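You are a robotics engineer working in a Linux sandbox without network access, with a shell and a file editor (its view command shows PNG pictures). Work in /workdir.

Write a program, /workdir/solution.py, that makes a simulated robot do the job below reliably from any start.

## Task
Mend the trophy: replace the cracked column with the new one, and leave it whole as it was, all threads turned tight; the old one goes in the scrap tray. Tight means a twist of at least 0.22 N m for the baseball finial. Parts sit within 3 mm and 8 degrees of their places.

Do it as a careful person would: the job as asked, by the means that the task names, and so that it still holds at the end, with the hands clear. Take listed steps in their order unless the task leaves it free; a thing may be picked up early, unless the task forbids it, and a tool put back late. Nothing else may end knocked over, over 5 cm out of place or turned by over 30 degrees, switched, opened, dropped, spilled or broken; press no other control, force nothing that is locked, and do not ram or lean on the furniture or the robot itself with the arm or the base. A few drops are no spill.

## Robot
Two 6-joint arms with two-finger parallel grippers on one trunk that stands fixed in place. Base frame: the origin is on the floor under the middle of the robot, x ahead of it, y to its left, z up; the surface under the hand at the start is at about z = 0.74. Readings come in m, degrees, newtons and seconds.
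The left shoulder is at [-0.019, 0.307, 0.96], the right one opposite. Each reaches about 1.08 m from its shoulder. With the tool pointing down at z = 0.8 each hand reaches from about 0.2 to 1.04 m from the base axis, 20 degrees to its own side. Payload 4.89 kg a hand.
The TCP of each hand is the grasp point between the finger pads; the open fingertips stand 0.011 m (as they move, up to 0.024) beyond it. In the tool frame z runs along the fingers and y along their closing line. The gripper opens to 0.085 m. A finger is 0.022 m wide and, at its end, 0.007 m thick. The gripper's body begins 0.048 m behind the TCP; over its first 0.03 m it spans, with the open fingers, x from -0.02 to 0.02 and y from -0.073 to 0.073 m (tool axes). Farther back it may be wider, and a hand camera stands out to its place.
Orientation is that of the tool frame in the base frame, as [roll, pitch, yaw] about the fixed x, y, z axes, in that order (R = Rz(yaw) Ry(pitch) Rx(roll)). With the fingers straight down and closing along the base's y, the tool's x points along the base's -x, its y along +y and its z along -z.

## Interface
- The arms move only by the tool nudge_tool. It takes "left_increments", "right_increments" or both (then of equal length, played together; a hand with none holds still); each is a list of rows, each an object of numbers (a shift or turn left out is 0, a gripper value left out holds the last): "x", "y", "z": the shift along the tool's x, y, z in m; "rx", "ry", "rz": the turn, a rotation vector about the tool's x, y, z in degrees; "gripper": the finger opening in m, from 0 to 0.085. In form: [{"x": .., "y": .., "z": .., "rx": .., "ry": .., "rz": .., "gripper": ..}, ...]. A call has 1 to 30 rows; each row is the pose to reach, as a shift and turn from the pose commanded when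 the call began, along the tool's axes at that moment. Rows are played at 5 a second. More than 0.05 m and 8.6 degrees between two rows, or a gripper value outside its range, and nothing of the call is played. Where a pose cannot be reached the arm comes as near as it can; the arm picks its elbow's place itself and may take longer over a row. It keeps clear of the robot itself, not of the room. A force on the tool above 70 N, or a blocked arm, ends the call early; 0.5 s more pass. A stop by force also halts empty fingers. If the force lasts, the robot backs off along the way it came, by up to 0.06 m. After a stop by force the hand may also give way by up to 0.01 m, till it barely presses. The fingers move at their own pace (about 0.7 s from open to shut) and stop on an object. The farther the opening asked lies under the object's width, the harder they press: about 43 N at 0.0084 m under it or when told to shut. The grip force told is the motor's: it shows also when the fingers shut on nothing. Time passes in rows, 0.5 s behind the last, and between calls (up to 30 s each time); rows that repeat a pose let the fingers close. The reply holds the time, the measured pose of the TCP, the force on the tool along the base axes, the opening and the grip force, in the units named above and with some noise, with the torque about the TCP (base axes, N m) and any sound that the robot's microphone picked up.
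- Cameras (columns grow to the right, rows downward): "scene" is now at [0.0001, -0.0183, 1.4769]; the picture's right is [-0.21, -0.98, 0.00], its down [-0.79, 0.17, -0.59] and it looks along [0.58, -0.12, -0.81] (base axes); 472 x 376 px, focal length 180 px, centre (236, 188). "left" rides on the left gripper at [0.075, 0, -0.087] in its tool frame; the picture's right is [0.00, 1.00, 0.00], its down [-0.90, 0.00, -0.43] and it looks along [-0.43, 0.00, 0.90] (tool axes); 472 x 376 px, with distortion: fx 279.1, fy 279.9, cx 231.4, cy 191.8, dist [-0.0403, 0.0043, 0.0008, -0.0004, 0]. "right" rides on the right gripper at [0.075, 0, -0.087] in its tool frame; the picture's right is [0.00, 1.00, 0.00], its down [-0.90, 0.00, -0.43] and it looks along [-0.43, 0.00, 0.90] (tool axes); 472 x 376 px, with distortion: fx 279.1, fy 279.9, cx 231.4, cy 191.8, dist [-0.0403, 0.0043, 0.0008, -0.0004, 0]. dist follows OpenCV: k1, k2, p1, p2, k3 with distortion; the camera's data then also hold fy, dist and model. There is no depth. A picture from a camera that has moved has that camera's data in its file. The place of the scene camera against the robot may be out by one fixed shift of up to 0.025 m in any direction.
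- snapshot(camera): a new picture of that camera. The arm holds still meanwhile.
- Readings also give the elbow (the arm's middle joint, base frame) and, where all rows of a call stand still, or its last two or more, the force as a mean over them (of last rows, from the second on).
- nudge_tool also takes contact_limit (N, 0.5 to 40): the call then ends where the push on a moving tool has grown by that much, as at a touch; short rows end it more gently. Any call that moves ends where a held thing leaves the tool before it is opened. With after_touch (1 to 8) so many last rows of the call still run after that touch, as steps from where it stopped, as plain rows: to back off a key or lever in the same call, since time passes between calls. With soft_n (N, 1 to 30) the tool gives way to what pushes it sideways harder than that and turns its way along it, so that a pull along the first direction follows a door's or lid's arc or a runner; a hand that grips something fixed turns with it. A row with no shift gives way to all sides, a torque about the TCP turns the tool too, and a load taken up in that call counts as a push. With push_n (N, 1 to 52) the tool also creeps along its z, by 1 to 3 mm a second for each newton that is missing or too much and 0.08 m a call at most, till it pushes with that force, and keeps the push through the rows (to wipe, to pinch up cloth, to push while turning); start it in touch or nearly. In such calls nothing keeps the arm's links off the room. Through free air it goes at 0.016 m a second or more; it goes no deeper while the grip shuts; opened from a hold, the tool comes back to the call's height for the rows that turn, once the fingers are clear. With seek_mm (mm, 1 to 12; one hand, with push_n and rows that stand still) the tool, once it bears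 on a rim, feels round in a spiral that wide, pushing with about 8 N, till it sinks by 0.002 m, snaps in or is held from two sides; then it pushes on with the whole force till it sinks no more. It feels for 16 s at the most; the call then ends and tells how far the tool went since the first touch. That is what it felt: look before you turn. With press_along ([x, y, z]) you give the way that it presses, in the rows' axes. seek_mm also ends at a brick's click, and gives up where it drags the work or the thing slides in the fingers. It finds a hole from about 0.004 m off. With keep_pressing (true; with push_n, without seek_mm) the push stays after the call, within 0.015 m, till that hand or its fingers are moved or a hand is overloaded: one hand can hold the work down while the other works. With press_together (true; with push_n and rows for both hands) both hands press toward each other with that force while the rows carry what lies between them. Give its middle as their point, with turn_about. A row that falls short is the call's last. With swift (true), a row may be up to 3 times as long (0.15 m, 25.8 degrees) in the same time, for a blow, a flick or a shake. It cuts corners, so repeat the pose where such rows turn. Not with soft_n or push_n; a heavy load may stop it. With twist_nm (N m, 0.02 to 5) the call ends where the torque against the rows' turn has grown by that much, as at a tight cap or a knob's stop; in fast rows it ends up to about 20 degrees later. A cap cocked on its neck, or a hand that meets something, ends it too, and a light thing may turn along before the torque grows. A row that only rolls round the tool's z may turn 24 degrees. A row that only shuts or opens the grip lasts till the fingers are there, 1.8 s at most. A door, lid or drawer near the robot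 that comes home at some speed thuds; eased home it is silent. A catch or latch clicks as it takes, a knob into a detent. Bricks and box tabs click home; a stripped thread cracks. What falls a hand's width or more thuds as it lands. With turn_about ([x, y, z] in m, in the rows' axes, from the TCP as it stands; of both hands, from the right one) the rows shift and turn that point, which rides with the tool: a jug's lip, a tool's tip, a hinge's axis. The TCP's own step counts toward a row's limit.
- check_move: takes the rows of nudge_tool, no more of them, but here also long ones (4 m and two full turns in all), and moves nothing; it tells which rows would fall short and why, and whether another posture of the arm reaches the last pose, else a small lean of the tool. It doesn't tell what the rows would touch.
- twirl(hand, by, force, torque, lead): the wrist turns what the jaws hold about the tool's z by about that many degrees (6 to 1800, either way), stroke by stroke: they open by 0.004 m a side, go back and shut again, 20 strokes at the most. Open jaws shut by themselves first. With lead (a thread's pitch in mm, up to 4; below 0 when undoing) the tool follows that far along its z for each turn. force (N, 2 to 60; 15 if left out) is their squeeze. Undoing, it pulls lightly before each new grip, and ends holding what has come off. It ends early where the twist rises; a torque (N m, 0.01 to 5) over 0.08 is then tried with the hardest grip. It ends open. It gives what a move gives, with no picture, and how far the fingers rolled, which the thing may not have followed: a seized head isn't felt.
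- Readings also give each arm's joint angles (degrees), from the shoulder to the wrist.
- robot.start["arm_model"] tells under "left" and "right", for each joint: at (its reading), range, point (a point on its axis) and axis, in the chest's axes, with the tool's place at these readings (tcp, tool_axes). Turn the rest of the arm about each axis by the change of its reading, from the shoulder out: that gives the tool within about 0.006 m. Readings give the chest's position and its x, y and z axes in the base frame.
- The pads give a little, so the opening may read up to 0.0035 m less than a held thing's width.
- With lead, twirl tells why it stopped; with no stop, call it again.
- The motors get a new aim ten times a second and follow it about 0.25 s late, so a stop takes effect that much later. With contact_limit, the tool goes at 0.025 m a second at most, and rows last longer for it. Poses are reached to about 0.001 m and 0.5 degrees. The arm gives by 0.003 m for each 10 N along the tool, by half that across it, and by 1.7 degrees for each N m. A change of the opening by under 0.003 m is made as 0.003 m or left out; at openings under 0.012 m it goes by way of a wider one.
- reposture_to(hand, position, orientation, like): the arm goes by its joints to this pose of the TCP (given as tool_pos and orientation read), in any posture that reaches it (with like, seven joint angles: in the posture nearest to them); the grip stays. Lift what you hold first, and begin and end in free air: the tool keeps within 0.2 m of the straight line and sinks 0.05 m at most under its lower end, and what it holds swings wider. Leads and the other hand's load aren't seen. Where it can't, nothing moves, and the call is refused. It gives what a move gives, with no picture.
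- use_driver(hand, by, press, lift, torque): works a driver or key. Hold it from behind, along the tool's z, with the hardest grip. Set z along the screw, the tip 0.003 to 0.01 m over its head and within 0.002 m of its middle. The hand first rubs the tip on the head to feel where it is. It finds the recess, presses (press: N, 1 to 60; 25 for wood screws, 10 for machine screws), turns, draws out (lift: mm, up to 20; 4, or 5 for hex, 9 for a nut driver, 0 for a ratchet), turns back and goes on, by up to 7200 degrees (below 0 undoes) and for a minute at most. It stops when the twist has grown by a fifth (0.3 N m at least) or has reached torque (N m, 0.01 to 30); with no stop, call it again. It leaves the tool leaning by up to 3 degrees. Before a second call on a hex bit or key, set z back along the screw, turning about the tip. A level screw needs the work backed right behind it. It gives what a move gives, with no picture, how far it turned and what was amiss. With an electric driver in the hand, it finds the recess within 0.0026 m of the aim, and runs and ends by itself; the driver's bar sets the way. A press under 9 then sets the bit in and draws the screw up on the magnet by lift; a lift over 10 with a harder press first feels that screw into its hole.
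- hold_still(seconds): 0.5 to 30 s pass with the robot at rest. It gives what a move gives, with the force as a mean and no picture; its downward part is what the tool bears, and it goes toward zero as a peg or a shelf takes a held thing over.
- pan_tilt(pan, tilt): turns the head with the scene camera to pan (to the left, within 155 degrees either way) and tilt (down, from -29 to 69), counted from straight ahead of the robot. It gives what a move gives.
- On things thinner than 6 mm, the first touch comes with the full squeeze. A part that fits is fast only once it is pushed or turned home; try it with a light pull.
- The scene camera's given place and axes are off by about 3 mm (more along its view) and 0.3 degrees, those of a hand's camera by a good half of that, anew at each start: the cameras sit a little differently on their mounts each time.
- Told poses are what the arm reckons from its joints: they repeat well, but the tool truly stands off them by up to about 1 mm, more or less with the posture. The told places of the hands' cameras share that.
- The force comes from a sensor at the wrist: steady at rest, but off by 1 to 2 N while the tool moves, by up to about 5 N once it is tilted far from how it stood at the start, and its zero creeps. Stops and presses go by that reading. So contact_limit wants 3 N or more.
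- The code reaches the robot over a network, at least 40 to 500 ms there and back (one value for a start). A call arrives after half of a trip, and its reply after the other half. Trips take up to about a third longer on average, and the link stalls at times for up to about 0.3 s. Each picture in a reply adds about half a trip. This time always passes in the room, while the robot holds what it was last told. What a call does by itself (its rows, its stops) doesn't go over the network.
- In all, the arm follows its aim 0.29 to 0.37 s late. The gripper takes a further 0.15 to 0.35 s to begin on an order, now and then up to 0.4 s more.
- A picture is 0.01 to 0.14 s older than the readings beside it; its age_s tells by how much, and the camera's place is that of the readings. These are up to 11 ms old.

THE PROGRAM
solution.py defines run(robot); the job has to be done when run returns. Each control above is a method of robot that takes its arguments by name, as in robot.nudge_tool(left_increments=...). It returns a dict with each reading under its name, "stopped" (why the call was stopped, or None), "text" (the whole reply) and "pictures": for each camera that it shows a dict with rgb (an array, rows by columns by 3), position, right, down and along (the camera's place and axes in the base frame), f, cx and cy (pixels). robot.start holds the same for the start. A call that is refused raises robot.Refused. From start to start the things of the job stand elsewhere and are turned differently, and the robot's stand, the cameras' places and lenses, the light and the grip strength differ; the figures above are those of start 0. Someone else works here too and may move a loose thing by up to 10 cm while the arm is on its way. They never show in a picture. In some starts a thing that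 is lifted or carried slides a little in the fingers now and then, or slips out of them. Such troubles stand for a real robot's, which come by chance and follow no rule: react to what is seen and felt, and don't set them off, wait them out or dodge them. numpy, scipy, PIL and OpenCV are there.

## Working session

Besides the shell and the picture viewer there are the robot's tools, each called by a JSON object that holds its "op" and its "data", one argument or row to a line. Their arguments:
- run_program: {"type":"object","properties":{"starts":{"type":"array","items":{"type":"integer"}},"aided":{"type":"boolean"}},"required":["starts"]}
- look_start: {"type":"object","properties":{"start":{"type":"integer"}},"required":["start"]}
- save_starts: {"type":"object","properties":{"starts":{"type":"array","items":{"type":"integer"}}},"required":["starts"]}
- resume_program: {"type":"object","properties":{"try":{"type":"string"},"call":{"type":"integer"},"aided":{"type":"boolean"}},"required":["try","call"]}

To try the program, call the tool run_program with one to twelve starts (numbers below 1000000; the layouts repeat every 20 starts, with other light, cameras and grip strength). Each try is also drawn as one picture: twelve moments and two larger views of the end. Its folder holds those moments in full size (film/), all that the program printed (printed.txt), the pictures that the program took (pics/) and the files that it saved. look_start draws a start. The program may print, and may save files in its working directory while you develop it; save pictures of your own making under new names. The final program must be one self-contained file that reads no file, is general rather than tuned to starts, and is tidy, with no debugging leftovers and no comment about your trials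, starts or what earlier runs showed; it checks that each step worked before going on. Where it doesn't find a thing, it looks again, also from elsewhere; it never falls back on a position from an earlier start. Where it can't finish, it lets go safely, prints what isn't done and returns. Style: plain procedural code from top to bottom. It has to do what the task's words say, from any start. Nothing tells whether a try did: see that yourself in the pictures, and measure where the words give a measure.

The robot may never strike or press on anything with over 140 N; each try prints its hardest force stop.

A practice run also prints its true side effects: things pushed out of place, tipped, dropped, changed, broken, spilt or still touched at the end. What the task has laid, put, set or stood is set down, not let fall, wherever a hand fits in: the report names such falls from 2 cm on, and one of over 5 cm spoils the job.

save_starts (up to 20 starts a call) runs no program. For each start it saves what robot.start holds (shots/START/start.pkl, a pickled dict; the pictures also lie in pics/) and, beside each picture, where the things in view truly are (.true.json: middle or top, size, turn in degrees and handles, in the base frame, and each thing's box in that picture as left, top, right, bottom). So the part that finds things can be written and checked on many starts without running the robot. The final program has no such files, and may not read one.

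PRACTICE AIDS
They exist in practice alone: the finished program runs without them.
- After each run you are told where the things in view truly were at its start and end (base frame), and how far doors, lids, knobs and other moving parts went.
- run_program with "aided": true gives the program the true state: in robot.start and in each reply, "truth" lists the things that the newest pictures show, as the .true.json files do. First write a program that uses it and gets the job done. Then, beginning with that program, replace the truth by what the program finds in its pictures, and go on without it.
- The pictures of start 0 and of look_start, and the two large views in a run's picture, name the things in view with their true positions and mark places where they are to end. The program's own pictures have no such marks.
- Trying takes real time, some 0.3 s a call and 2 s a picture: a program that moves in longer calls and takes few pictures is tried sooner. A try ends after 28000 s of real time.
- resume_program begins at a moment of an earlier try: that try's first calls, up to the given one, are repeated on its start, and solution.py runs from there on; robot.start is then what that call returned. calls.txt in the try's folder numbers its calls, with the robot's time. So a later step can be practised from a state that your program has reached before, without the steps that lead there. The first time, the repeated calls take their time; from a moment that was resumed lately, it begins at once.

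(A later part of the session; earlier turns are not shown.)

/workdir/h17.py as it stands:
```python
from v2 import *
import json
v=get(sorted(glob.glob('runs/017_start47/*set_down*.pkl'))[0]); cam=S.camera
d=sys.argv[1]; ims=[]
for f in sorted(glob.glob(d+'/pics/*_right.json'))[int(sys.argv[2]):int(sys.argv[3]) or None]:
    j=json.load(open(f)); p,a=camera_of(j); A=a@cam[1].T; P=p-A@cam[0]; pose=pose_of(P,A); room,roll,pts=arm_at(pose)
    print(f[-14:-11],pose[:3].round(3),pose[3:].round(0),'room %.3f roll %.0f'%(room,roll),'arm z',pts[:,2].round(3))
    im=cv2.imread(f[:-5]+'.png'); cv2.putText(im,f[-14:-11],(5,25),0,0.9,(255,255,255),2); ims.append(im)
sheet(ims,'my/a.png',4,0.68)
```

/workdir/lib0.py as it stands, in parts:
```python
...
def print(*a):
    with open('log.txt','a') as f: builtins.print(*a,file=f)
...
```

{"op": "run_program", "data": {
  "starts": [512,513,514,515,516,517,518,519,520,521,522,523],
  "aided": false
}}

```text
start 512: the program ran to its end; ended at 827 s after 360 calls; force stops 0; side effects: none; picture: runs/029_start512/film.png
truly, at the start (base frame, m): trophy base middle [0.431, -0.166, 0.849], turned -86.0 degrees; new column middle [0.543, -0.147, 0.775], turned -153.0 degrees; column ring middle [0.431, -0.166, 0.853], turned -86.0 degrees; marble disc middle [0.431, -0.166, 0.866], turned -86.0 degrees; cup riser middle [0.431, -0.166, 0.886], turned -86.0 degrees; trophy urn middle [0.431, -0.166, 0.923], turned -86.0 degrees; baseball finial middle [0.431, -0.166, 0.971], turned -86.0 degrees; cracked column middle [0.431, -0.166, 0.812], turned -86.0 degrees; scrap top [0.467, 0.046, 0.744], turned -166.0 degrees; scrap tray middle [0.467, 0.046, 0.755], turned -166.0 degrees
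truly, at the end (base frame, m): trophy base middle [0.428, -0.164, 0.849], turned -88.0 degrees; new column middle [0.429, -0.163, 0.812], turned 154.0 degrees; marble disc middle [0.428, -0.163, 0.866], turned -85.0 degrees; cup riser middle [0.429, -0.164, 0.886], turned -76.0 degrees; trophy urn middle [0.428, -0.163, 0.923], turned -88.0 degrees; baseball finial middle [0.428, -0.164, 0.971], turned 75.0 degrees; cracked column middle [0.469, 0.046, 0.779], turned -88.0 degrees; scrap top [0.467, 0.046, 0.744], turned -166.0 degrees; trophy leaflet middle [0.74, -0.133, 0.873], turned -73.0 degrees; scrap tray middle [0.467, 0.046, 0.755], turned -166.0 degrees
The trophy is mended, and the cracked column is in the scrap tray.

start 513: the program ran to its end; ended at 766 s after 372 calls; force stops 0; side effects: none; picture: runs/029_start513/film.png
truly, at the start (base frame, m): trophy base middle [0.399, -0.188, 0.849], turned -132.0 degrees; new column middle [0.383, -0.331, 0.775], turned -154.0 degrees; marble disc middle [0.399, -0.188, 0.866], turned -132.0 degrees; cup riser middle [0.399, -0.188, 0.886], turned -132.0 degrees; trophy urn middle [0.399, -0.188, 0.923], turned -132.0 degrees; baseball finial middle [0.399, -0.188, 0.971], turned -132.0 degrees; cracked column middle [0.399, -0.188, 0.812], turned -132.0 degrees; scrap top [0.41, 0.19, 0.744], turned -90.0 degrees; trophy leaflet middle [0.66, -0.268, 0.873], turned -76.0 degrees
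truly, at the end (base frame, m): trophy base middle [0.398, -0.188, 0.849], turned -132.0 degrees; new column middle [0.398, -0.188, 0.812], turned -145.0 degrees; marble disc middle [0.398, -0.187, 0.866], turned -113.0 degrees; cup riser middle [0.399, -0.187, 0.886], turned -130.0 degrees; trophy urn middle [0.399, -0.187, 0.923], turned -132.0 degrees; baseball finial middle [0.398, -0.188, 0.971], turned 28.0 degrees; cracked column middle [0.412, 0.19, 0.779], turned -61.0 degrees; scrap top [0.41, 0.19, 0.744], turned -90.0 degrees; trophy leaflet middle [0.66, -0.268, 0.873], turned -76.0 degrees
Mishap: the column ring slipped out of the fingers.
Mishap: the column ring is not where it was.
The trophy is mended, and the cracked column is in the scrap tray.

start 514: the program ran to its end; ended at 843 s after 415 calls; force stops 0; side effects: none; picture: runs/029_start514/film.png
truly, at the start (base frame, m): trophy base middle [0.52, -0.25, 0.849], turned -134.0 degrees; new column middle [0.472, -0.516, 0.775], turned -25.0 degrees; column ring middle [0.52, -0.25, 0.853], turned -134.0 degrees; marble disc middle [0.52, -0.25, 0.866], turned -134.0 degrees; cup riser middle [0.52, -0.25, 0.886], turned -134.0 degrees; trophy urn middle [0.52, -0.25, 0.923], turned -134.0 degrees; baseball finial middle [0.52, -0.25, 0.971], turned -134.0 degrees; cracked column middle [0.52, -0.25, 0.812], turned -134.0 degrees; scrap top [0.46, 0.14, 0.744], turned -90.0 degrees; scrap tray middle [0.46, 0.14, 0.755], turned -90.0 degrees
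truly, at the end (base frame, m): trophy base middle [0.52, -0.251, 0.849], turned -136.0 degrees; new column middle [0.52, -0.251, 0.812], turned 43.0 degrees; column ring middle [0.52, -0.251, 0.853], turned 167.0 degrees; marble disc middle [0.52, -0.251, 0.866], turned -121.0 degrees; cup riser middle [0.52, -0.251, 0.886], turned 125.0 degrees; trophy urn middle [0.52, -0.251, 0.923], turned -135.0 degrees; baseball finial middle [0.52, -0.251, 0.971], turned -164.0 degrees; cracked column middle [0.461, 0.138, 0.779], turned -51.0 degrees; scrap top [0.46, 0.14, 0.744], turned -90.0 degrees; trophy leaflet middle [0.767, -0.218, 0.873], turned -105.0 degrees
Mishap: the cup riser slipped out of the fingers.
Mishap: the finial slipped out of the fingers.
The trophy is mended, and the cracked column is in the scrap tray.

start 515: the program ran to its end; ended at 766 s after 379 calls; force stops 0; side effects: none; picture: runs/029_start515/film.png
truly, at the start (base frame, m): trophy base middle [0.605, -0.171, 0.849], turned -110.0 degrees; new column middle [0.473, -0.172, 0.775], turned -80.0 degrees; column ring middle [0.605, -0.171, 0.853], turned -110.0 degrees; marble disc middle [0.605, -0.171, 0.866], turned -110.0 degrees; cup riser middle [0.605, -0.171, 0.886], turned -110.0 degrees; trophy urn middle [0.605, -0.171, 0.923], turned -110.0 degrees; baseball finial middle [0.605, -0.171, 0.971], turned -110.0 degrees; cracked column middle [0.605, -0.171, 0.812], turned -110.0 degrees; scrap top [0.46, 0.14, 0.744], turned -90.0 degrees
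truly, at the end (base frame, m): trophy base middle [0.605, -0.17, 0.849], turned -110.0 degrees; new column middle [0.605, -0.17, 0.812], turned -70.0 degrees; column ring middle [0.605, -0.17, 0.853], turned -103.0 degrees; marble disc middle [0.604, -0.17, 0.866], turned -130.0 degrees; cup riser middle [0.604, -0.17, 0.886], turned -163.0 degrees; trophy urn middle [0.605, -0.17, 0.923], turned -111.0 degrees; baseball finial middle [0.605, -0.17, 0.971], turned 34.0 degrees; cracked column middle [0.462, 0.14, 0.779], turned -70.0 degrees; scrap top [0.46, 0.14, 0.744], turned -90.0 degrees; trophy leaflet middle [0.841, -0.3, 0.873], turned -87.0 degrees
Mishap: the cup riser is not where it was.
The trophy is mended, and the cracked column is in the scrap tray.

start 516: the program ran to its end; ended at 788 s after 397 calls; force stops 0; side effects: none; picture: runs/029_start516/film.png
truly, at the start (base frame, m): trophy base middle [0.528, -0.223, 0.849], turned -115.0 degrees; new column middle [0.389, -0.073, 0.775], turned 6.0 degrees; column ring middle [0.528, -0.223, 0.853], turned -115.0 degrees; marble disc middle [0.528, -0.223, 0.866], turned -115.0 degrees; cup riser middle [0.528, -0.223, 0.886], turned -115.0 degrees; trophy urn middle [0.528, -0.223, 0.923], turned -115.0 degrees; baseball finial middle [0.528, -0.223, 0.971], turned -115.0 degrees; cracked column middle [0.528, -0.223, 0.812], turned -115.0 degrees; scrap top [0.41, 0.19, 0.744], turned -90.0 degrees
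truly, at the end (base frame, m): trophy base middle [0.528, -0.222, 0.849], turned -116.0 degrees; new column middle [0.529, -0.222, 0.812], turned 14.0 degrees; column ring middle [0.529, -0.222, 0.853], turned -115.0 degrees; marble disc middle [0.529, -0.222, 0.866], turned -118.0 degrees; cup riser middle [0.529, -0.223, 0.886], turned -179.0 degrees; trophy urn middle [0.529, -0.222, 0.923], turned -115.0 degrees; baseball finial middle [0.528, -0.222, 0.971], turned -68.0 degrees; cracked column middle [0.412, 0.19, 0.779], turned -70.0 degrees; scrap top [0.41, 0.19, 0.744], turned -90.0 degrees; trophy leaflet middle [0.761, -0.15, 0.873], turned -101.0 degrees
Mishap: the finial slipped out of the fingers.
Mishap: the marble disc slipped out of the fingers.
The trophy is mended, and the cracked column is in the scrap tray.

start 517: the program ran to its end; ended at 754 s after 393 calls; force stops 0; side effects: none; picture: runs/029_start517/film.png
truly, at the start (base frame, m): trophy base middle [0.552, -0.211, 0.849], turned -127.0 degrees; new column middle [0.41, -0.066, 0.775], turned -139.0 degrees; column ring middle [0.552, -0.211, 0.853], turned -127.0 degrees; marble disc middle [0.552, -0.211, 0.866], turned -127.0 degrees; cup riser middle [0.552, -0.211, 0.886], turned -127.0 degrees; trophy urn middle [0.552, -0.211, 0.923], turned -127.0 degrees; baseball finial middle [0.552, -0.211, 0.971], turned -127.0 degrees; cracked column middle [0.552, -0.211, 0.812], turned -127.0 degrees; scrap top [0.41, 0.19, 0.744], turned -90.0 degrees
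truly, at the end (base frame, m): trophy base middle [0.552, -0.212, 0.849], turned -127.0 degrees; new column middle [0.553, -0.212, 0.812], turned -158.0 degrees; column ring middle [0.552, -0.212, 0.853], turned -149.0 degrees; marble disc middle [0.552, -0.212, 0.866], turned -90.0 degrees; cup riser middle [0.553, -0.212, 0.886], turned 168.0 degrees; trophy urn middle [0.553, -0.211, 0.923], turned -127.0 degrees; baseball finial middle [0.552, -0.212, 0.971], turned 79.0 degrees; cracked column middle [0.412, 0.191, 0.779], turned -80.0 degrees; scrap top [0.41, 0.19, 0.744], turned -90.0 degrees; trophy leaflet middle [0.778, -0.04, 0.873], turned -94.0 degrees
Mishap: the finial slipped out of the fingers.
The trophy is mended, and the cracked column is in the scrap tray.

start 518: the program ran to its end; ended at 754 s after 371 calls; force stops 0; side effects: none; picture: runs/029_start518/film.png
truly, at the start (base frame, m): trophy base middle [0.56, -0.208, 0.849], turned -76.0 degrees; new column middle [0.518, -0.348, 0.775], turned -22.0 degrees; column ring middle [0.56, -0.208, 0.853], turned -76.0 degrees; marble disc middle [0.56, -0.208, 0.866], turned -76.0 degrees; cup riser middle [0.56, -0.208, 0.886], turned -76.0 degrees; trophy urn middle [0.56, -0.208, 0.923], turned -76.0 degrees; baseball finial middle [0.56, -0.208, 0.971], turned -76.0 degrees; cracked column middle [0.56, -0.208, 0.812], turned -76.0 degrees; scrap top [0.46, 0.14, 0.744], turned -90.0 degrees; scrap tray middle [0.46, 0.14, 0.755], turned -90.0 degrees
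truly, at the end (base frame, m): trophy base middle [0.56, -0.208, 0.849], turned -76.0 degrees; new column middle [0.561, -0.208, 0.812], turned -21.0 degrees; column ring middle [0.561, -0.208, 0.853], turned 161.0 degrees; marble disc middle [0.561, -0.208, 0.866], turned -90.0 degrees; cup riser middle [0.561, -0.208, 0.886], turned -28.0 degrees; trophy urn middle [0.561, -0.209, 0.923], turned -74.0 degrees; baseball finial middle [0.56, -0.208, 0.971], turned 173.0 degrees; cracked column middle [0.462, 0.14, 0.779], turned -49.0 degrees; scrap top [0.46, 0.14, 0.744], turned -90.0 degrees; trophy leaflet middle [0.811, -0.166, 0.873], turned -75.0 degrees
Mishap: the column ring slipped out of the fingers.
The trophy is mended, and the cracked column is in the scrap tray.

start 519: the program ran to its end; ended at 900 s after 434 calls; force stops 0; side effects: bt ball on the floor; picture: runs/029_start519/film.png
truly, at the start (base frame, m): trophy base middle [0.476, -0.239, 0.849], turned -86.0 degrees; new column middle [0.433, -0.485, 0.775], turned -95.0 degrees; column ring middle [0.476, -0.239, 0.853], turned -86.0 degrees; marble disc middle [0.476, -0.239, 0.866], turned -86.0 degrees; cup riser middle [0.476, -0.239, 0.886], turned -86.0 degrees; trophy urn middle [0.476, -0.239, 0.923], turned -86.0 degrees; baseball finial middle [0.476, -0.239, 0.971], turned -86.0 degrees; cracked column middle [0.476, -0.239, 0.812], turned -86.0 degrees; scrap top [0.51, 0.14, 0.744], turned -90.0 degrees
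truly, at the end (base frame, m): trophy base middle [0.477, -0.239, 0.849], turned -85.0 degrees; new column middle [0.476, -0.238, 0.812], turned -31.0 degrees; column ring middle [0.477, -0.238, 0.853], turned -71.0 degrees; marble disc middle [0.477, -0.238, 0.866], turned -15.0 degrees; cup riser middle [0.477, -0.239, 0.886], turned -23.0 degrees; trophy urn middle [0.477, -0.239, 0.923], turned -85.0 degrees; baseball finial middle [0.985, -0.568, 0.016], turned 107.0 degrees; cracked column middle [0.514, 0.14, 0.779], turned -19.0 degrees; scrap top [0.51, 0.14, 0.744], turned -90.0 degrees; scrap tray middle [0.51, 0.14, 0.755], turned -90.0 degrees
Mishap: the finial slipped out of the fingers.
Mishap: the finial slipped out of the fingers.
Mishap: the finial slipped out of the fingers.
Mishap: the finial was not found.
Mishap: the finial was not found.
Mishap: the finial was not found.
Stopped: the finial was not found. Not done: mounting the finial, the last tightening and check.

start 520: the program ran to its end; ended at 825 s after 357 calls; force stops 0; side effects: none; picture: runs/029_start520/film.png
truly, at the start (base frame, m): trophy base middle [0.503, -0.18, 0.849], turned -67.0 degrees; new column middle [0.511, -0.433, 0.775], turned 19.0 degrees; column ring middle [0.503, -0.18, 0.853], turned -67.0 degrees; marble disc middle [0.503, -0.18, 0.866], turned -67.0 degrees; cup riser middle [0.503, -0.18, 0.886], turned -67.0 degrees; trophy urn middle [0.503, -0.18, 0.923], turned -67.0 degrees; baseball finial middle [0.503, -0.18, 0.971], turned -67.0 degrees; cracked column middle [0.503, -0.18, 0.812], turned -67.0 degrees; scrap top [0.46, 0.19, 0.744], turned -90.0 degrees; trophy leaflet middle [0.766, -0.281, 0.873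], turned -86.0 degrees
truly, at the end (base frame, m): trophy base middle [0.503, -0.179, 0.849], turned -67.0 degrees; new column middle [0.503, -0.179, 0.812], turned 78.0 degrees; column ring middle [0.503, -0.18, 0.853], turned -79.0 degrees; marble disc middle [0.503, -0.18, 0.866], turned -13.0 degrees; cup riser middle [0.503, -0.18, 0.886], turned -119.0 degrees; trophy urn middle [0.502, -0.18, 0.923], turned -71.0 degrees; baseball finial middle [0.503, -0.179, 0.971], turned 178.0 degrees; cracked column middle [0.463, 0.19, 0.779], turned 10.0 degrees; scrap top [0.46, 0.19, 0.744], turned -90.0 degrees; trophy leaflet middle [0.766, -0.281, 0.873], turned -86.0 degrees
The trophy is mended, and the cracked column is in the scrap tray.

start 521: the program ran to its end; ended at 726 s after 368 calls; force stops 0; side effects: none; picture: runs/029_start521/film.png
truly, at the start (base frame, m): trophy base middle [0.313, -0.101, 0.849], turned -121.0 degrees; new column middle [0.529, -0.001, 0.775], turned -43.0 degrees; marble disc middle [0.313, -0.101, 0.866], turned -121.0 degrees; cup riser middle [0.313, -0.101, 0.886], turned -121.0 degrees; trophy urn middle [0.313, -0.101, 0.923], turned -121.0 degrees; baseball finial middle [0.313, -0.101, 0.971], turned -121.0 degrees; cracked column middle [0.313, -0.101, 0.812], turned -121.0 degrees; scrap top [0.41, 0.24, 0.744], turned -90.0 degrees; trophy leaflet middle [0.737, -0.2, 0.873], turned -110.0 degrees
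truly, at the end (base frame, m): trophy base middle [0.313, -0.1, 0.849], turned -121.0 degrees; new column middle [0.312, -0.101, 0.812], turned -13.0 degrees; marble disc middle [0.313, -0.1, 0.866], turned -93.0 degrees; cup riser middle [0.313, -0.1, 0.886], turned -130.0 degrees; trophy urn middle [0.313, -0.1, 0.923], turned -119.0 degrees; baseball finial middle [0.313, -0.1, 0.971], turned 43.0 degrees; cracked column middle [0.411, 0.244, 0.779], turned 21.0 degrees; scrap top [0.41, 0.24, 0.744], turned -90.0 degrees
The trophy is mended, and the cracked column is in the scrap tray.

start 522: the program ran to its end; ended at 794 s after 366 calls; force stops 0; side effects: none; picture: runs/029_start522/film.png
truly, at the start (base frame, m): trophy base middle [0.504, -0.028, 0.849], turned -77.0 degrees; new column middle [0.396, -0.395, 0.775], turned 83.0 degrees; column ring middle [0.504, -0.028, 0.853], turned -77.0 degrees; marble disc middle [0.504, -0.028, 0.866], turned -77.0 degrees; cup riser middle [0.504, -0.028, 0.886], turned -77.0 degrees; trophy urn middle [0.504, -0.028, 0.923], turned -77.0 degrees; baseball finial middle [0.504, -0.028, 0.971], turned -77.0 degrees; cracked column middle [0.504, -0.028, 0.812], turned -77.0 degrees; scrap top [0.41, 0.24, 0.744], turned -90.0 degrees; scrap tray middle [0.41, 0.24, 0.755], turned -90.0 degrees
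truly, at the end (base frame, m): trophy base middle [0.503, -0.027, 0.849], turned -79.0 degrees; new column middle [0.503, -0.027, 0.812], turned 156.0 degrees; column ring middle [0.504, -0.027, 0.853], turned -93.0 degrees; marble disc middle [0.503, -0.027, 0.866], turned -95.0 degrees; cup riser middle [0.504, -0.027, 0.886], turned -85.0 degrees; trophy urn middle [0.503, -0.027, 0.923], turned -79.0 degrees; baseball finial middle [0.503, -0.027, 0.971], turned 88.0 degrees; cracked column middle [0.412, 0.241, 0.779], turned -39.0 degrees; scrap top [0.41, 0.24, 0.744], turned -90.0 degrees; trophy leaflet middle [0.723, -0.085, 0.873], turned -95.0 degrees
The trophy is mended, and the cracked column is in the scrap tray.

start 523: the program ran to its end; ended at 706 s after 364 calls; force stops 0; side effects: none; picture: runs/029_start523/film.png
truly, at the start (base frame, m): trophy base middle [0.453, -0.159, 0.849], turned -98.0 degrees; new column middle [0.353, -0.371, 0.775], turned -22.0 degrees; column ring middle [0.453, -0.159, 0.853], turned -98.0 degrees; marble disc middle [0.453, -0.159, 0.866], turned -98.0 degrees; cup riser middle [0.453, -0.159, 0.886], turned -98.0 degrees; trophy urn middle [0.453, -0.159, 0.923], turned -98.0 degrees; baseball finial middle [0.453, -0.159, 0.971], turned -98.0 degrees; cracked column middle [0.453, -0.159, 0.812], turned -98.0 degrees; scrap top [0.41, 0.24, 0.744], turned -90.0 degrees
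truly, at the end (base frame, m): trophy base middle [0.452, -0.157, 0.849], turned -96.0 degrees; new column middle [0.452, -0.157, 0.812], turned 68.0 degrees; column ring middle [0.452, -0.157, 0.853], turned -52.0 degrees; marble disc middle [0.452, -0.157, 0.866], turned -56.0 degrees; cup riser middle [0.452, -0.157, 0.886], turned -178.0 degrees; trophy urn middle [0.452, -0.156, 0.923], turned -97.0 degrees; baseball finial middle [0.452, -0.157, 0.971], turned 82.0 degrees; cracked column middle [0.413, 0.24, 0.779], turned -51.0 degrees; scrap top [0.41, 0.24, 0.744], turned -90.0 degrees; trophy leaflet middle [0.656, -0.214, 0.873], turned -88.0 degrees
The trophy is mended, and the cracked column is in the scrap tray.
```

```bash
cd /workdir; cmp solution.py old/sol_029.py && echo same; ls runs/029_start519/pics/*_right.json | wc -l; python3 h17.py runs/029_start519 0 0 | awk '{print NR-1, $0}' | cut -c1-90
```

```text
same
136
0 000 [ 0.386 -0.408  1.235] [ 0. -0.  0.] room 0.058 roll -22 arm z [1.477 1.477 1.477 1.
1 004 [ 0.365 -0.182  1.079] [-20.  20.  -0.] room 0.087 roll 45 arm z [1.306 1.282 1.282 
2 006 [ 0.476 -0.241  1.03 ] [116.  -0.  -0.] room 0.193 roll -110 arm z [1.272 1.272 1.27
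3 009 [ 0.477 -0.242  1.03 ] [-19.   0.  -0.] room 0.150 roll 25 arm z [1.272 1.272 1.272 
4 011 [ 0.476 -0.242  1.02 ] [-154.   -0.    0.] room 0.192 roll 160 arm z [1.262 1.262 1.
5 014 [ 0.57  -0.16   1.078] [-140.   20.    0.] room 0.115 roll 158 arm z [1.306 1.337 1.
6 016 [ 0.47  -0.486  0.864] [-180.   20.   -0.] room 0.222 roll 158 arm z [1.092 1.123 1.
7 019 [ 0.414 -0.447  0.865] [-80.  20.  -0.] room 0.053 roll 65 arm z [1.092 1.078 1.078 
8 022 [ 0.476 -0.239  1.03 ] [-154.   -0.   -0.] room 0.194 roll 160 arm z [1.272 1.272 1.
9 100 [ 0.476 -0.238  1.019] [172.   0.   0.] room 0.194 roll -165 arm z [1.261 1.261 1.26
10 107 [ 0.444 -0.298  1.028] [60. 20. -0.] room 0.079 roll -74 arm z [1.255 1.245 1.245 1
11 109 [ 0.597 -0.242  1.1  ] [20. -0. -0.] room 0.186 roll -15 arm z [1.342 1.342 1.342 1
12 111 [ 0.495 -0.09   0.862] [-40.  20.   0.] room 0.183 roll 70 arm z [1.089 1.077 1.077
13 114 [ 0.549 -0.088  0.861] [-140.   20.    0.] room 0.188 roll 164 arm z [1.088 1.121 1
14 117 [ 0.477 -0.24   1.015] [-158.   -0.   -0.] room 0.194 roll 164 arm z [1.257 1.257 1
15 119 [ 0.478 -0.24   1.016] [-84.   0.  -0.] room 0.196 roll 90 arm z [1.258 1.259 1.259
16 122 [ 0.477 -0.239  0.971] [-84.   0.  -0.] room 0.195 roll 90 arm z [1.213 1.213 1.213
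17 127 [ 0.477 -0.239  1.017] [-84.   0.  -0.] room 0.196 roll 90 arm z [1.259 1.259 1.259
18 131 [ 0.627 -0.355  0.823] [-90.   0.   0.] room 0.272 roll 83 arm z [1.065 1.065 1.065
19 136 [ 0.627 -0.355  0.863] [-90.   0.   0.] room 0.282 roll 83 arm z [1.105 1.105 1.105
20 138 [ 0.473 -0.234  1.002] [-55.  27.   0.] room 0.184 roll 74 arm z [1.218 1.205 1.205
21 140 [ 0.474 -0.234  0.93 ] [-55.  27.   0.] room 0.174 roll 74 arm z [1.146 1.133 1.133
22 146 [ 0.474 -0.234  1.001] [-55.  27.   0.] room 0.185 roll 74 arm z [1.217 1.204 1.204
23 149 [ 0.647 -0.189  0.806] [-90.  27.   1.] room 0.208 roll 111 arm z [1.022 1.037 1.03
24 154 [ 0.645 -0.153  0.838] [-90.  26.   1.] room 0.185 roll 114 arm z [1.055 1.072 1.07
25 156 [ 0.476 -0.234  0.999] [-85.  27.   0.] room 0.245 roll 107 arm z [1.214 1.228 1.22
26 160 [ 0.477 -0.234  0.913] [-85.  27.  -0.] room 0.232 roll 107 arm z [1.128 1.142 1.14
27 164 [ 0.477 -0.234  0.999] [-85.  27.  -0.] room 0.246 roll 107 arm z [1.214 1.228 1.22
28 167 [ 0.583 -0.511  0.804] [-50.  27.  -0.] room 0.147 roll 29 arm z [1.019 0.98  0.98 
29 172 [ 0.561 -0.485  0.836] [-50.  27.   0.] room 0.127 roll 31 arm z [1.052 1.013 1.013
30 174 [ 0.471 -0.24   1.   ] [ 5. 27.  0.] room 0.077 roll 2 arm z [1.216 1.171 1.171 1.2
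31 177 [ 0.473 -0.239  0.902] [ 5. 27.  0.] room 0.064 roll 2 arm z [1.118 1.073 1.073 1.1
32 183 [ 0.471 -0.24   1.   ] [ 5. 27.  0.] room 0.076 roll 2 arm z [1.215 1.17  1.17  1.2
33 186 [ 0.421 -0.038  0.805] [30. 27.  1.] room 0.115 roll 2 arm z [1.02  0.975 0.975 1.0
34 191 [ 0.391 -0.058  0.837] [30. 27.  1.] room 0.081 roll 2 arm z [1.052 1.006 1.006 1.0
35 193 [0.51  0.134 1.099] [40. -0. -0.] room 0.064 roll 0 arm z [1.341 1.341 1.341 1.338]
36 195 [ 0.468 -0.236  1.036] [-15.  35.   0.] room 0.098 roll 26 arm z [1.234 1.182 1.182
37 197 [ 0.469 -0.237  0.868] [-15.  35.  -0.] room 0.050 roll 26 arm z [1.067 1.015 1.015
38 203 [ 0.468 -0.236  1.036] [-15.  35.  -0.] room 0.098 roll 26 arm z [1.234 1.183 1.183
39 208 [0.507 0.133 0.845] [50. 35. -0.] room 0.140 roll -10 arm z [1.043 0.987 0.987 1.06
40 213 [0.479 0.097 0.871] [50. 35. -0.] room 0.145 roll -11 arm z [1.069 1.013 1.013 1.09
41 215 [ 0.424 -0.43   0.866] [-80.  35.  -0.] room 0.060 roll 76 arm z [1.065 1.052 1.052
42 219 [ 0.432 -0.475  0.801] [-80.  35.  -0.] room 0.040 roll 67 arm z [1.    0.978 0.978
43 222 [ 0.431 -0.475  0.841] [-80.  35.  -0.] room 0.046 roll 67 arm z [1.04  1.018 1.018
44 226 [ 0.442 -0.201  1.077] [-10.  35.  -1.] room 0.095 roll 27 arm z [1.276 1.226 1.226
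45 228 [ 0.466 -0.236  1.057] [-10.  35.  -1.] room 0.090 roll 20 arm z [1.256 1.202 1.202
46 236 [ 0.466 -0.236  1.068] [-10.  35.  -1.] room 0.090 roll 20 arm z [1.266 1.213 1.213
47 238 [ 0.387 -0.048  0.836] [20. 27. -0.] room 0.100 roll 15 arm z [1.052 1.009 1.009 1.
48 242 [ 0.423 -0.037  0.765] [20. 27. -0.] room 0.129 roll 14 arm z [0.981 0.937 0.937 1.
49 246 [ 0.423 -0.036  0.805] [20. 27. -0.] room 0.129 roll 14 arm z [1.021 0.978 0.978 1.
50 248 [ 0.443 -0.209  1.019] [ 0. 27. -0.] room 0.081 roll 13 arm z [1.235 1.19  1.19  1.
51 251 [ 0.473 -0.239  1.   ] [-0. 27.  0.] room 0.083 roll 8 arm z [1.216 1.172 1.172 1.2
52 258 [ 0.472 -0.238  1.01 ] [ 0. 27.  0.] room 0.086 roll 8 arm z [1.226 1.182 1.182 1.2
53 260 [ 0.551 -0.495  0.835] [-30.  27.  -0.] room 0.093 roll 7 arm z [1.051 1.005 1.005 
54 264 [ 0.583 -0.513  0.764] [-30.  27.  -0.] room 0.125 roll 6 arm z [0.979 0.934 0.934 
55 268 [ 0.583 -0.513  0.803] [-30.  27.  -0.] room 0.124 roll 6 arm z [1.019 0.974 0.974 
56 271 [ 0.443 -0.209  1.019] [ 0. 27.  0.] room 0.080 roll 13 arm z [1.235 1.191 1.191 1.
57 273 [ 0.472 -0.239  0.999] [ 0. 27. -0.] room 0.082 roll 7 arm z [1.215 1.17  1.17  1.2
58 281 [ 0.473 -0.238  1.008] [ 0. 27. -0.] room 0.086 roll 8 arm z [1.224 1.18  1.18  1.2
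59 283 [ 0.647 -0.153  0.837] [-91.  27.  -0.] room 0.179 roll 114 arm z [1.053 1.072 1.07
60 286 [ 0.648 -0.189  0.766] [-91.  27.  -0.] room 0.207 roll 111 arm z [0.982 0.999 0.99
61 290 [ 0.647 -0.19   0.806] [-91.  27.  -0.] room 0.205 roll 111 arm z [1.022 1.038 1.03
62 293 [ 0.441 -0.209  1.021] [ 0. 27.  0.] room 0.081 roll 13 arm z [1.237 1.193 1.193 1.
63 295 [ 0.472 -0.239  1.001] [ 0. 27.  0.] room 0.083 roll 7 arm z [1.217 1.173 1.173 1.2
64 302 [ 0.472 -0.239  1.011] [ 0. 27. -0.] room 0.086 roll 7 arm z [1.227 1.183 1.183 1.2
65 304 [ 0.627 -0.356  0.862] [-91.   0.   0.] room 0.281 roll 84 arm z [1.104 1.103 1.103
66 309 [ 0.627 -0.355  0.781] [-91.  -0.   0.] room 0.264 roll 84 arm z [1.024 1.023 1.023
67 312 [ 0.627 -0.355  0.821] [-91.   0.   0.] room 0.271 roll 84 arm z [1.063 1.063 1.063
68 314 [ 0.503 -0.206  1.037] [-82.  -0.  -0.] room 0.234 roll 92 arm z [1.279 1.279 1.279
69 316 [ 0.478 -0.24   1.016] [-85.   0.  -0.] room 0.196 roll 91 arm z [1.258 1.258 1.258
70 323 [ 0.477 -0.24   1.027] [-85.   0.  -0.] room 0.195 roll 91 arm z [1.269 1.269 1.269
71 326 [ 0.591 -0.109  0.826] [  3. -41.  -1.] room 0.094 roll 10 arm z [1.008 1.074 1.074
72 330 [ 0.538 -0.112  0.767] [  3. -41.  -1.] room 0.151 roll 10 arm z [0.949 1.014 1.014
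73 333 [ 0.538 -0.112  0.807] [  3. -41.  -1.] room 0.146 roll 10 arm z [0.989 1.054 1.054
74 336 [ 0.599 -0.395  0.821] [ 0. 40. -0.] room 0.088 roll -13 arm z [1.007 0.944 0.944 1
75 341 [ 0.547 -0.395  0.842] [ 0. 40. -0.] room 0.032 roll -15 arm z [1.028 0.966 0.966 1
76 343 [ 0.607 -0.395  0.855] [ 0.  0. -0.] room 0.203 roll -12 arm z [1.097 1.097 1.097 1
77 347 [ 0.607 -0.395  0.775] [ 0.  0. -0.] room 0.211 roll -12 arm z [1.017 1.017 1.017 1
78 350 [ 0.607 -0.396  0.815] [ 0. -0.  0.] room 0.206 roll -12 arm z [1.057 1.057 1.057 1
79 354 [ 0.443 -0.297  1.028] [60. 20.  0.] room 0.081 roll -73 arm z [1.256 1.247 1.247 1
80 356 [ 0.445 -0.378  1.1  ] [0. 0. 0.] room 0.123 roll -14 arm z [1.342 1.342 1.342 1.34
81 358 [ 0.409 -0.393  0.861] [80. 20. -0.] room 0.061 roll -114 arm z [1.089 1.102 1.102 
82 360 [ 0.444 -0.384  0.861] [-40. -20.   0.] room 0.065 roll 19 arm z [1.088 1.121 1.121
83 363 [ 0.394 -0.322  0.845] [-88.  20.  12.] room 0.032 roll 97 arm z [1.067 1.05  1.05 
84 367 [ 0.412 -0.35   0.772] [-88.  21.  13.] room 0.016 roll 91 arm z [0.993 0.972 0.972
85 371 [ 0.411 -0.35   0.812] [-88.  21.  13.] room 0.021 roll 91 arm z [1.033 1.012 1.012
86 373 [ 0.538 -0.422  0.814] [-30. -51.   0.] room 0.198 roll 6 arm z [0.964 1.042 1.042 
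87 378 [ 0.587 -0.45   0.835] [-30. -45.   0.] room 0.166 roll 6 arm z [1.007 1.077 1.077 
88 380 [ 0.534 -0.419  0.855] [-18.  -0.   0.] room 0.125 roll 1 arm z [1.097 1.097 1.097 
89 383 [ 0.534 -0.419  0.774] [-18.   0.   0.] room 0.135 roll 1 arm z [1.016 1.016 1.016 
90 387 [ 0.534 -0.419  0.816] [-18.   0.   0.] room 0.127 roll 1 arm z [1.058 1.058 1.058 
91 392 [ 0.414 -0.262  1.029] [20. 20. -0.] room 0.034 roll -20 arm z [1.256 1.224 1.224 1
92 394 [ 0.51  -0.318  1.1  ] [20. -0.  0.] room 0.192 roll -24 arm z [1.342 1.343 1.343 1
93 396 [ 0.531 -0.441  1.078] [-80. -20.   0.] room 0.228 roll 51 arm z [1.305 1.327 1.327
94 398 [ 0.467 -0.157  0.888] [-80.  20.   0.] room 0.219 roll 107 arm z [1.116 1.126 1.12
95 400 [ 0.403 -0.219  0.992] [20. 20. -0.] room 0.028 roll -11 arm z [1.219 1.185 1.185 1
96 402 [ 0.474 -0.32   0.888] [80. 20.  0.] room 0.125 roll -97 arm z [1.115 1.12  1.12  1
97 405 [ 0.411 -0.258  0.992] [-20.  20.   0.] room 0.049 roll 30 arm z [1.22  1.19  1.19 
98 407 [ 0.492 -0.335  1.1  ] [-20.   0.  -0.] room 0.168 roll 13 arm z [1.342 1.342 1.342
99 409 [ 0.743 -0.336  1.099] [-20.  -0.  -0.] room 0.086 roll 16 arm z [1.342 1.342 1.342
100 411 [ 0.492 -0.054  1.1  ] [20. -0. -0.] room 0.185 roll 7 arm z [1.342 1.342 1.342 1.
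101 413 [ 0.491 -0.615  1.1  ] [-40.  -0.   0.] room 0.195 roll -1 arm z [1.342 1.343 1.34
102 415 [ 0.627 -0.097  1.077] [20. 20. -0.] room 0.221 roll -2 arm z [1.304 1.27  1.27  1
103 417 [ 0.742 -0.616  1.1  ] [-20.   0.   0.] room 0.068 roll -7 arm z [1.342 1.342 1.34
104 419 [0.494 0.225 1.098] [-0. -0. -0.] room 0.008 roll 46 arm z [1.34  1.341 1.341 1.32
105 421 [0.627 0.183 1.078] [20. 20. -0.] room 0.056 roll 18 arm z [1.306 1.273 1.273 1.28
106 424 [ 0.409 -0.239  1.027] [ 0. 20.  0.] room 0.048 roll 9 arm z [1.254 1.22  1.22  1.
107 426 [ 0.511 -0.319  1.1  ] [ 0. -0.  0.] room 0.185 roll -4 arm z [1.342 1.342 1.342 1
108 428 [ 0.489 -0.44   1.078] [-100.  -20.   -0.] room 0.167 roll 67 arm z [1.305 1.319 1
109 430 [ 0.467 -0.157  0.888] [-80.  20.   0.] room 0.218 roll 107 arm z [1.116 1.126 1.1
110 432 [ 0.403 -0.219  0.992] [20. 20.  0.] room 0.028 roll -11 arm z [1.219 1.185 1.185 
111 434 [ 0.475 -0.32   0.888] [80. 20. -0.] room 0.127 roll -97 arm z [1.116 1.12  1.12  
112 436 [ 0.41  -0.258  0.992] [-20.  20.   0.] room 0.048 roll 29 arm z [1.22  1.19  1.19
113 439 [ 0.492 -0.335  1.1  ] [-20.  -0.   0.] room 0.168 roll 13 arm z [1.342 1.342 1.34
114 441 [ 0.743 -0.336  1.1  ] [-20.   0.  -0.] room 0.086 roll 16 arm z [1.342 1.342 1.34
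115 443 [ 0.492 -0.055  1.1  ] [20. -0. -0.] room 0.187 roll 7 arm z [1.342 1.342 1.342 1.
116 445 [ 0.494 -0.616  1.1  ] [-40.  -0.   0.] room 0.197 roll -1 arm z [1.342 1.342 1.34
117 447 [ 0.627 -0.096  1.077] [20. 20. -0.] room 0.219 roll -2 arm z [1.305 1.271 1.271 1
118 449 [ 0.743 -0.616  1.099] [-20.  -0.   0.] room 0.067 roll -7 arm z [1.341 1.341 1.34
119 451 [0.493 0.226 1.097] [ 0. -0. -0.] room 0.009 roll 46 arm z [1.339 1.339 1.339 1.32
120 453 [0.682 0.118 1.078] [60. 20. -0.] room 0.066 roll -30 arm z [1.305 1.275 1.275 1.2
121 455 [ 0.412 -0.262  1.028] [20. 20.  0.] room 0.032 roll -20 arm z [1.255 1.223 1.223 
122 457 [ 0.51  -0.318  1.099] [20. -0.  0.] room 0.192 roll -24 arm z [1.342 1.342 1.342 
123 459 [ 0.531 -0.44   1.078] [-80. -20.  -0.] room 0.229 roll 51 arm z [1.305 1.327 1.32
124 461 [ 0.468 -0.157  0.889] [-80.  20.   0.] room 0.218 roll 107 arm z [1.116 1.126 1.1
125 463 [ 0.403 -0.219  0.992] [20. 20. -0.] room 0.030 roll -11 arm z [1.219 1.186 1.186 
126 466 [ 0.475 -0.32   0.888] [80. 20.  0.] room 0.126 roll -97 arm z [1.116 1.12  1.12  
127 468 [ 0.411 -0.258  0.992] [-20.  20.   0.] room 0.049 roll 29 arm z [1.22  1.19  1.19
128 470 [ 0.491 -0.336  1.1  ] [-20.  -0.   0.] room 0.167 roll 13 arm z [1.342 1.342 1.34
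129 472 [ 0.742 -0.336  1.099] [-20.  -0.  -0.] room 0.087 roll 16 arm z [1.341 1.342 1.34
130 474 [ 0.492 -0.055  1.1  ] [20.  0.  0.] room 0.188 roll 6 arm z [1.342 1.342 1.342 1.
131 476 [ 0.493 -0.617  1.1  ] [-40.  -0.   0.] room 0.197 roll -1 arm z [1.342 1.343 1.34
132 478 [ 0.626 -0.097  1.077] [20. 20. -0.] room 0.220 roll -2 arm z [1.305 1.271 1.271 1
133 480 [ 0.743 -0.616  1.1  ] [-20.  -0.   0.] room 0.066 roll -7 arm z [1.342 1.342 1.34
134 482 [0.492 0.225 1.098] [ 0. -0. -0.] room 0.011 roll 46 arm z [1.34  1.34  1.34  1.32
135 484 [0.721 0.103 1.077] [-100.  -20.   -0.] room 0.029 roll 126 arm z [1.305 1.285 1.2
```

View /workdir/runs/029_start519/film.png

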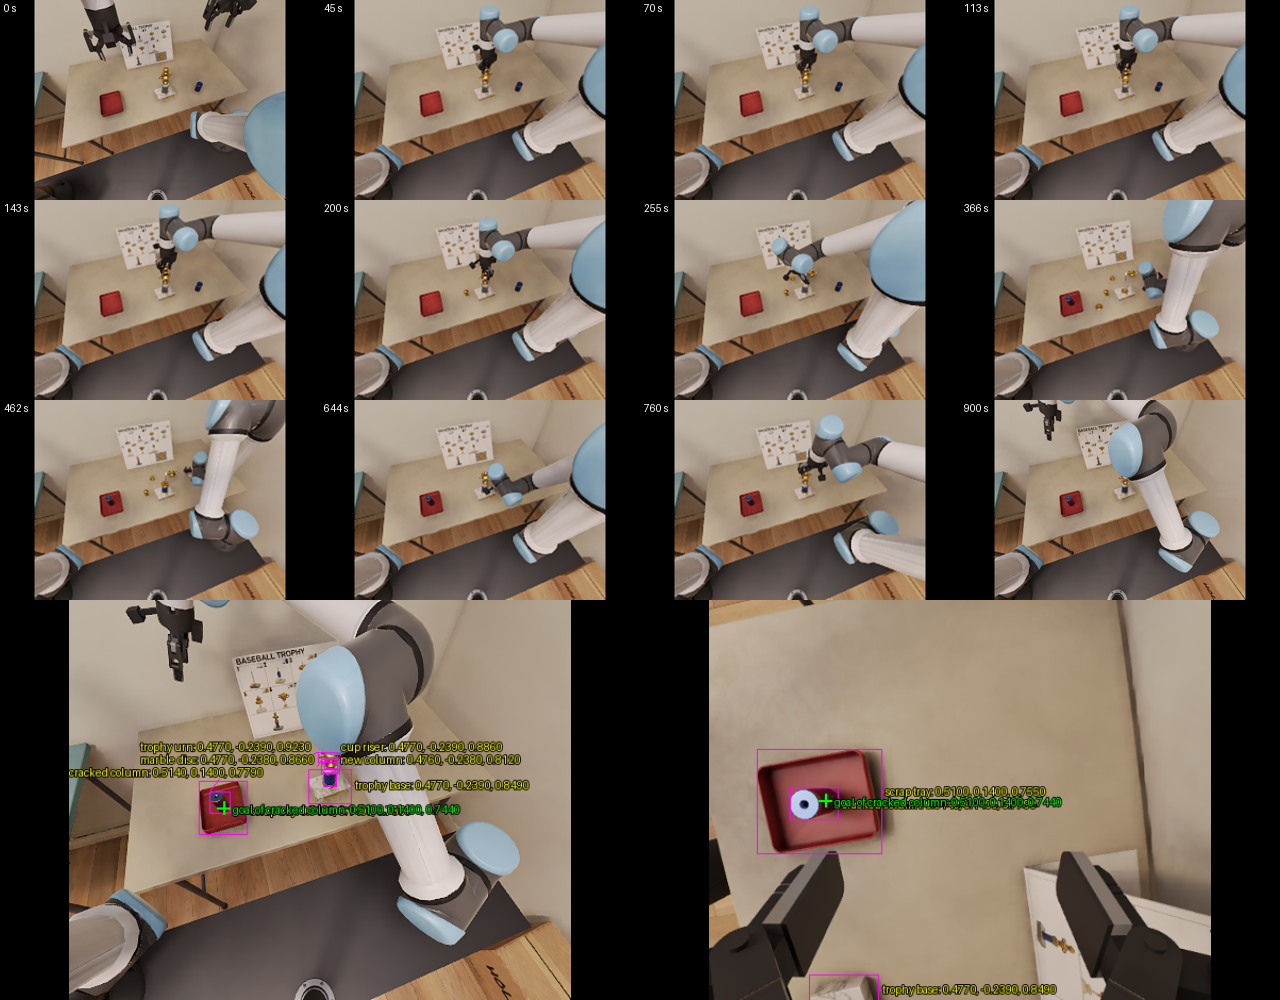

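```bash
cd /workdir; python3 - <<'E'
import cv2, numpy as np
ims=[]
for n in (100,107,111,347,350,354,358,383,387,392,394,396):
    im=cv2.imread(f'runs/029_start519/pics/{n:03d}_right.png')[::-1,::-1].copy(); cv2.putText(im,str(n),(5,25),0,0.9,(255,255,255),2); ims.append(im)
cv2.imwrite('my/b.png',np.vstack([np.hstack(ims[k:k+3]) for k in range(0,12,3)]))
E
python3 - <<'E'
L=open('/workdir/runs/029_start519/calls.txt').read().split('\n')
for a,b in ((94,106),(314,350)): print('; '.join(L[a:b]).replace(' nudge_tool','').replace('snapshot','PIC'))
E
```

```text
95 194.1 s; 96 195.5 s; 97 195.5 s PIC; 98 198.2 s; 99 200.0 s; 100 204.5 s; 101 204.6 s PIC; 102 206.7 s; 103 212.5 s; 104 212.6 s PIC; 105 214.3 s; 106 216.5 s
315 634.8 s PIC; 316 644.1 s; 317 644.2 s PIC; 318 645.2 s; 319 646.4 s; 320 649.5 s; 321 649.6 s PIC; 322 650.7 s; 323 652.5 s; 324 654.0 s; 325 654.1 s PIC; 326 658.7 s; 327 658.8 s PIC; 328 660.5 s; 329 662.5 s; 330 664.1 s; 331 665.7 s; 332 665.7 s PIC; 333 667.9 s; 334 667.9 s PIC; 335 669.2 s; 336 672.5 s; 337 672.6 s PIC; 338 673.6 s; 339 675.4 s; 340 676.9 s; 341 677.0 s PIC; 342 683.9 s; 343 685.3 s; 344 689.1 s; 345 689.1 s PIC; 346 690.9 s; 347 691.0 s PIC; 348 694.5 s; 349 694.5 s PIC; 350 698.0 s
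```

View /workdir/my/b.png

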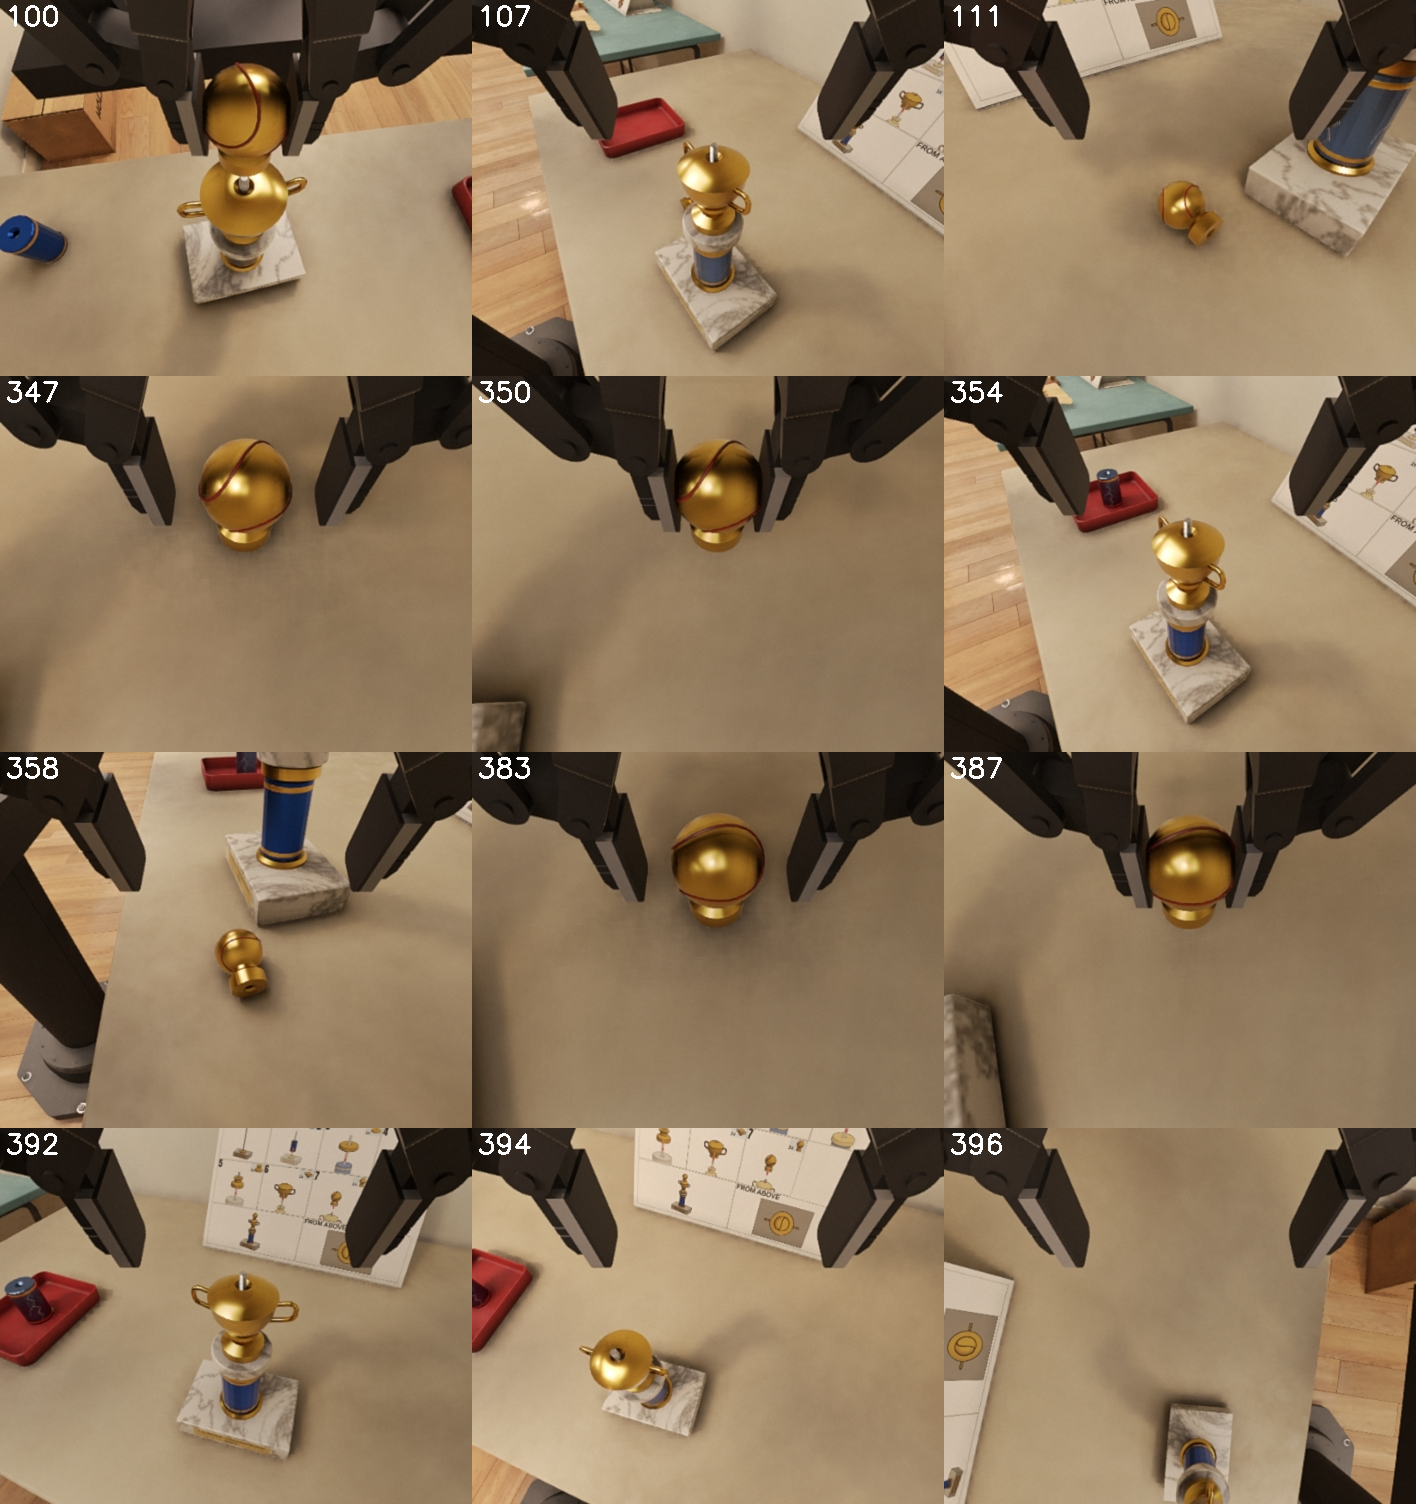

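```bash
cd /workdir; for r in 017 018 019 020 021 022 023 024 025 028 029; do echo -n "$r ($(ls -d runs/${r}_* 2>/dev/null | wc -l) tries): "; cat runs/${r}_*/printed.txt 2>/dev/null | grep -o "the [a-z ]* slipped out" | sort | uniq -c | sed 's/ slipped out//; s/the //' | tr -s ' ' | tr '\n' ';'; echo; done; grep -h "grip_finial.close_to\|grasp.close_to" runs/025_start31[2-4]/log.txt 2>/dev/null | cut -c1-220 | sed -n '1,6p'; ls runs/025* -d; grep -l "LOG" old/*.py | tail -5
```

```text
017 (12 tries):  1 finial; 4 marble disc; 4 new column;
018 (2 tries): 
019 (12 tries):  1 finial; 3 marble disc;
020 (12 tries):  2 column ring; 1 cup riser; 3 marble disc; 3 new column; 2 urn;
021 (1 tries): 
022 (2 tries): 
023 (3 tries): 
024 (4 tries):  3 urn;
025 (12 tries):  1 column ring; 2 finial; 3 marble disc;
028 (12 tries):  4 column ring; 4 finial; 1 marble disc;
029 (12 tries):  2 column ring; 1 cup riser; 6 finial; 1 marble disc;
runs/025_start312
runs/025_start313
runs/025_start314
runs/025_start315
runs/025_start316
runs/025_start317
runs/025_start318
runs/025_start319
runs/025_start320
runs/025_start321
runs/025_start327
runs/025_start331
old/sol_011.py
old/sol_014.py
old/sol_019_dev.py
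```

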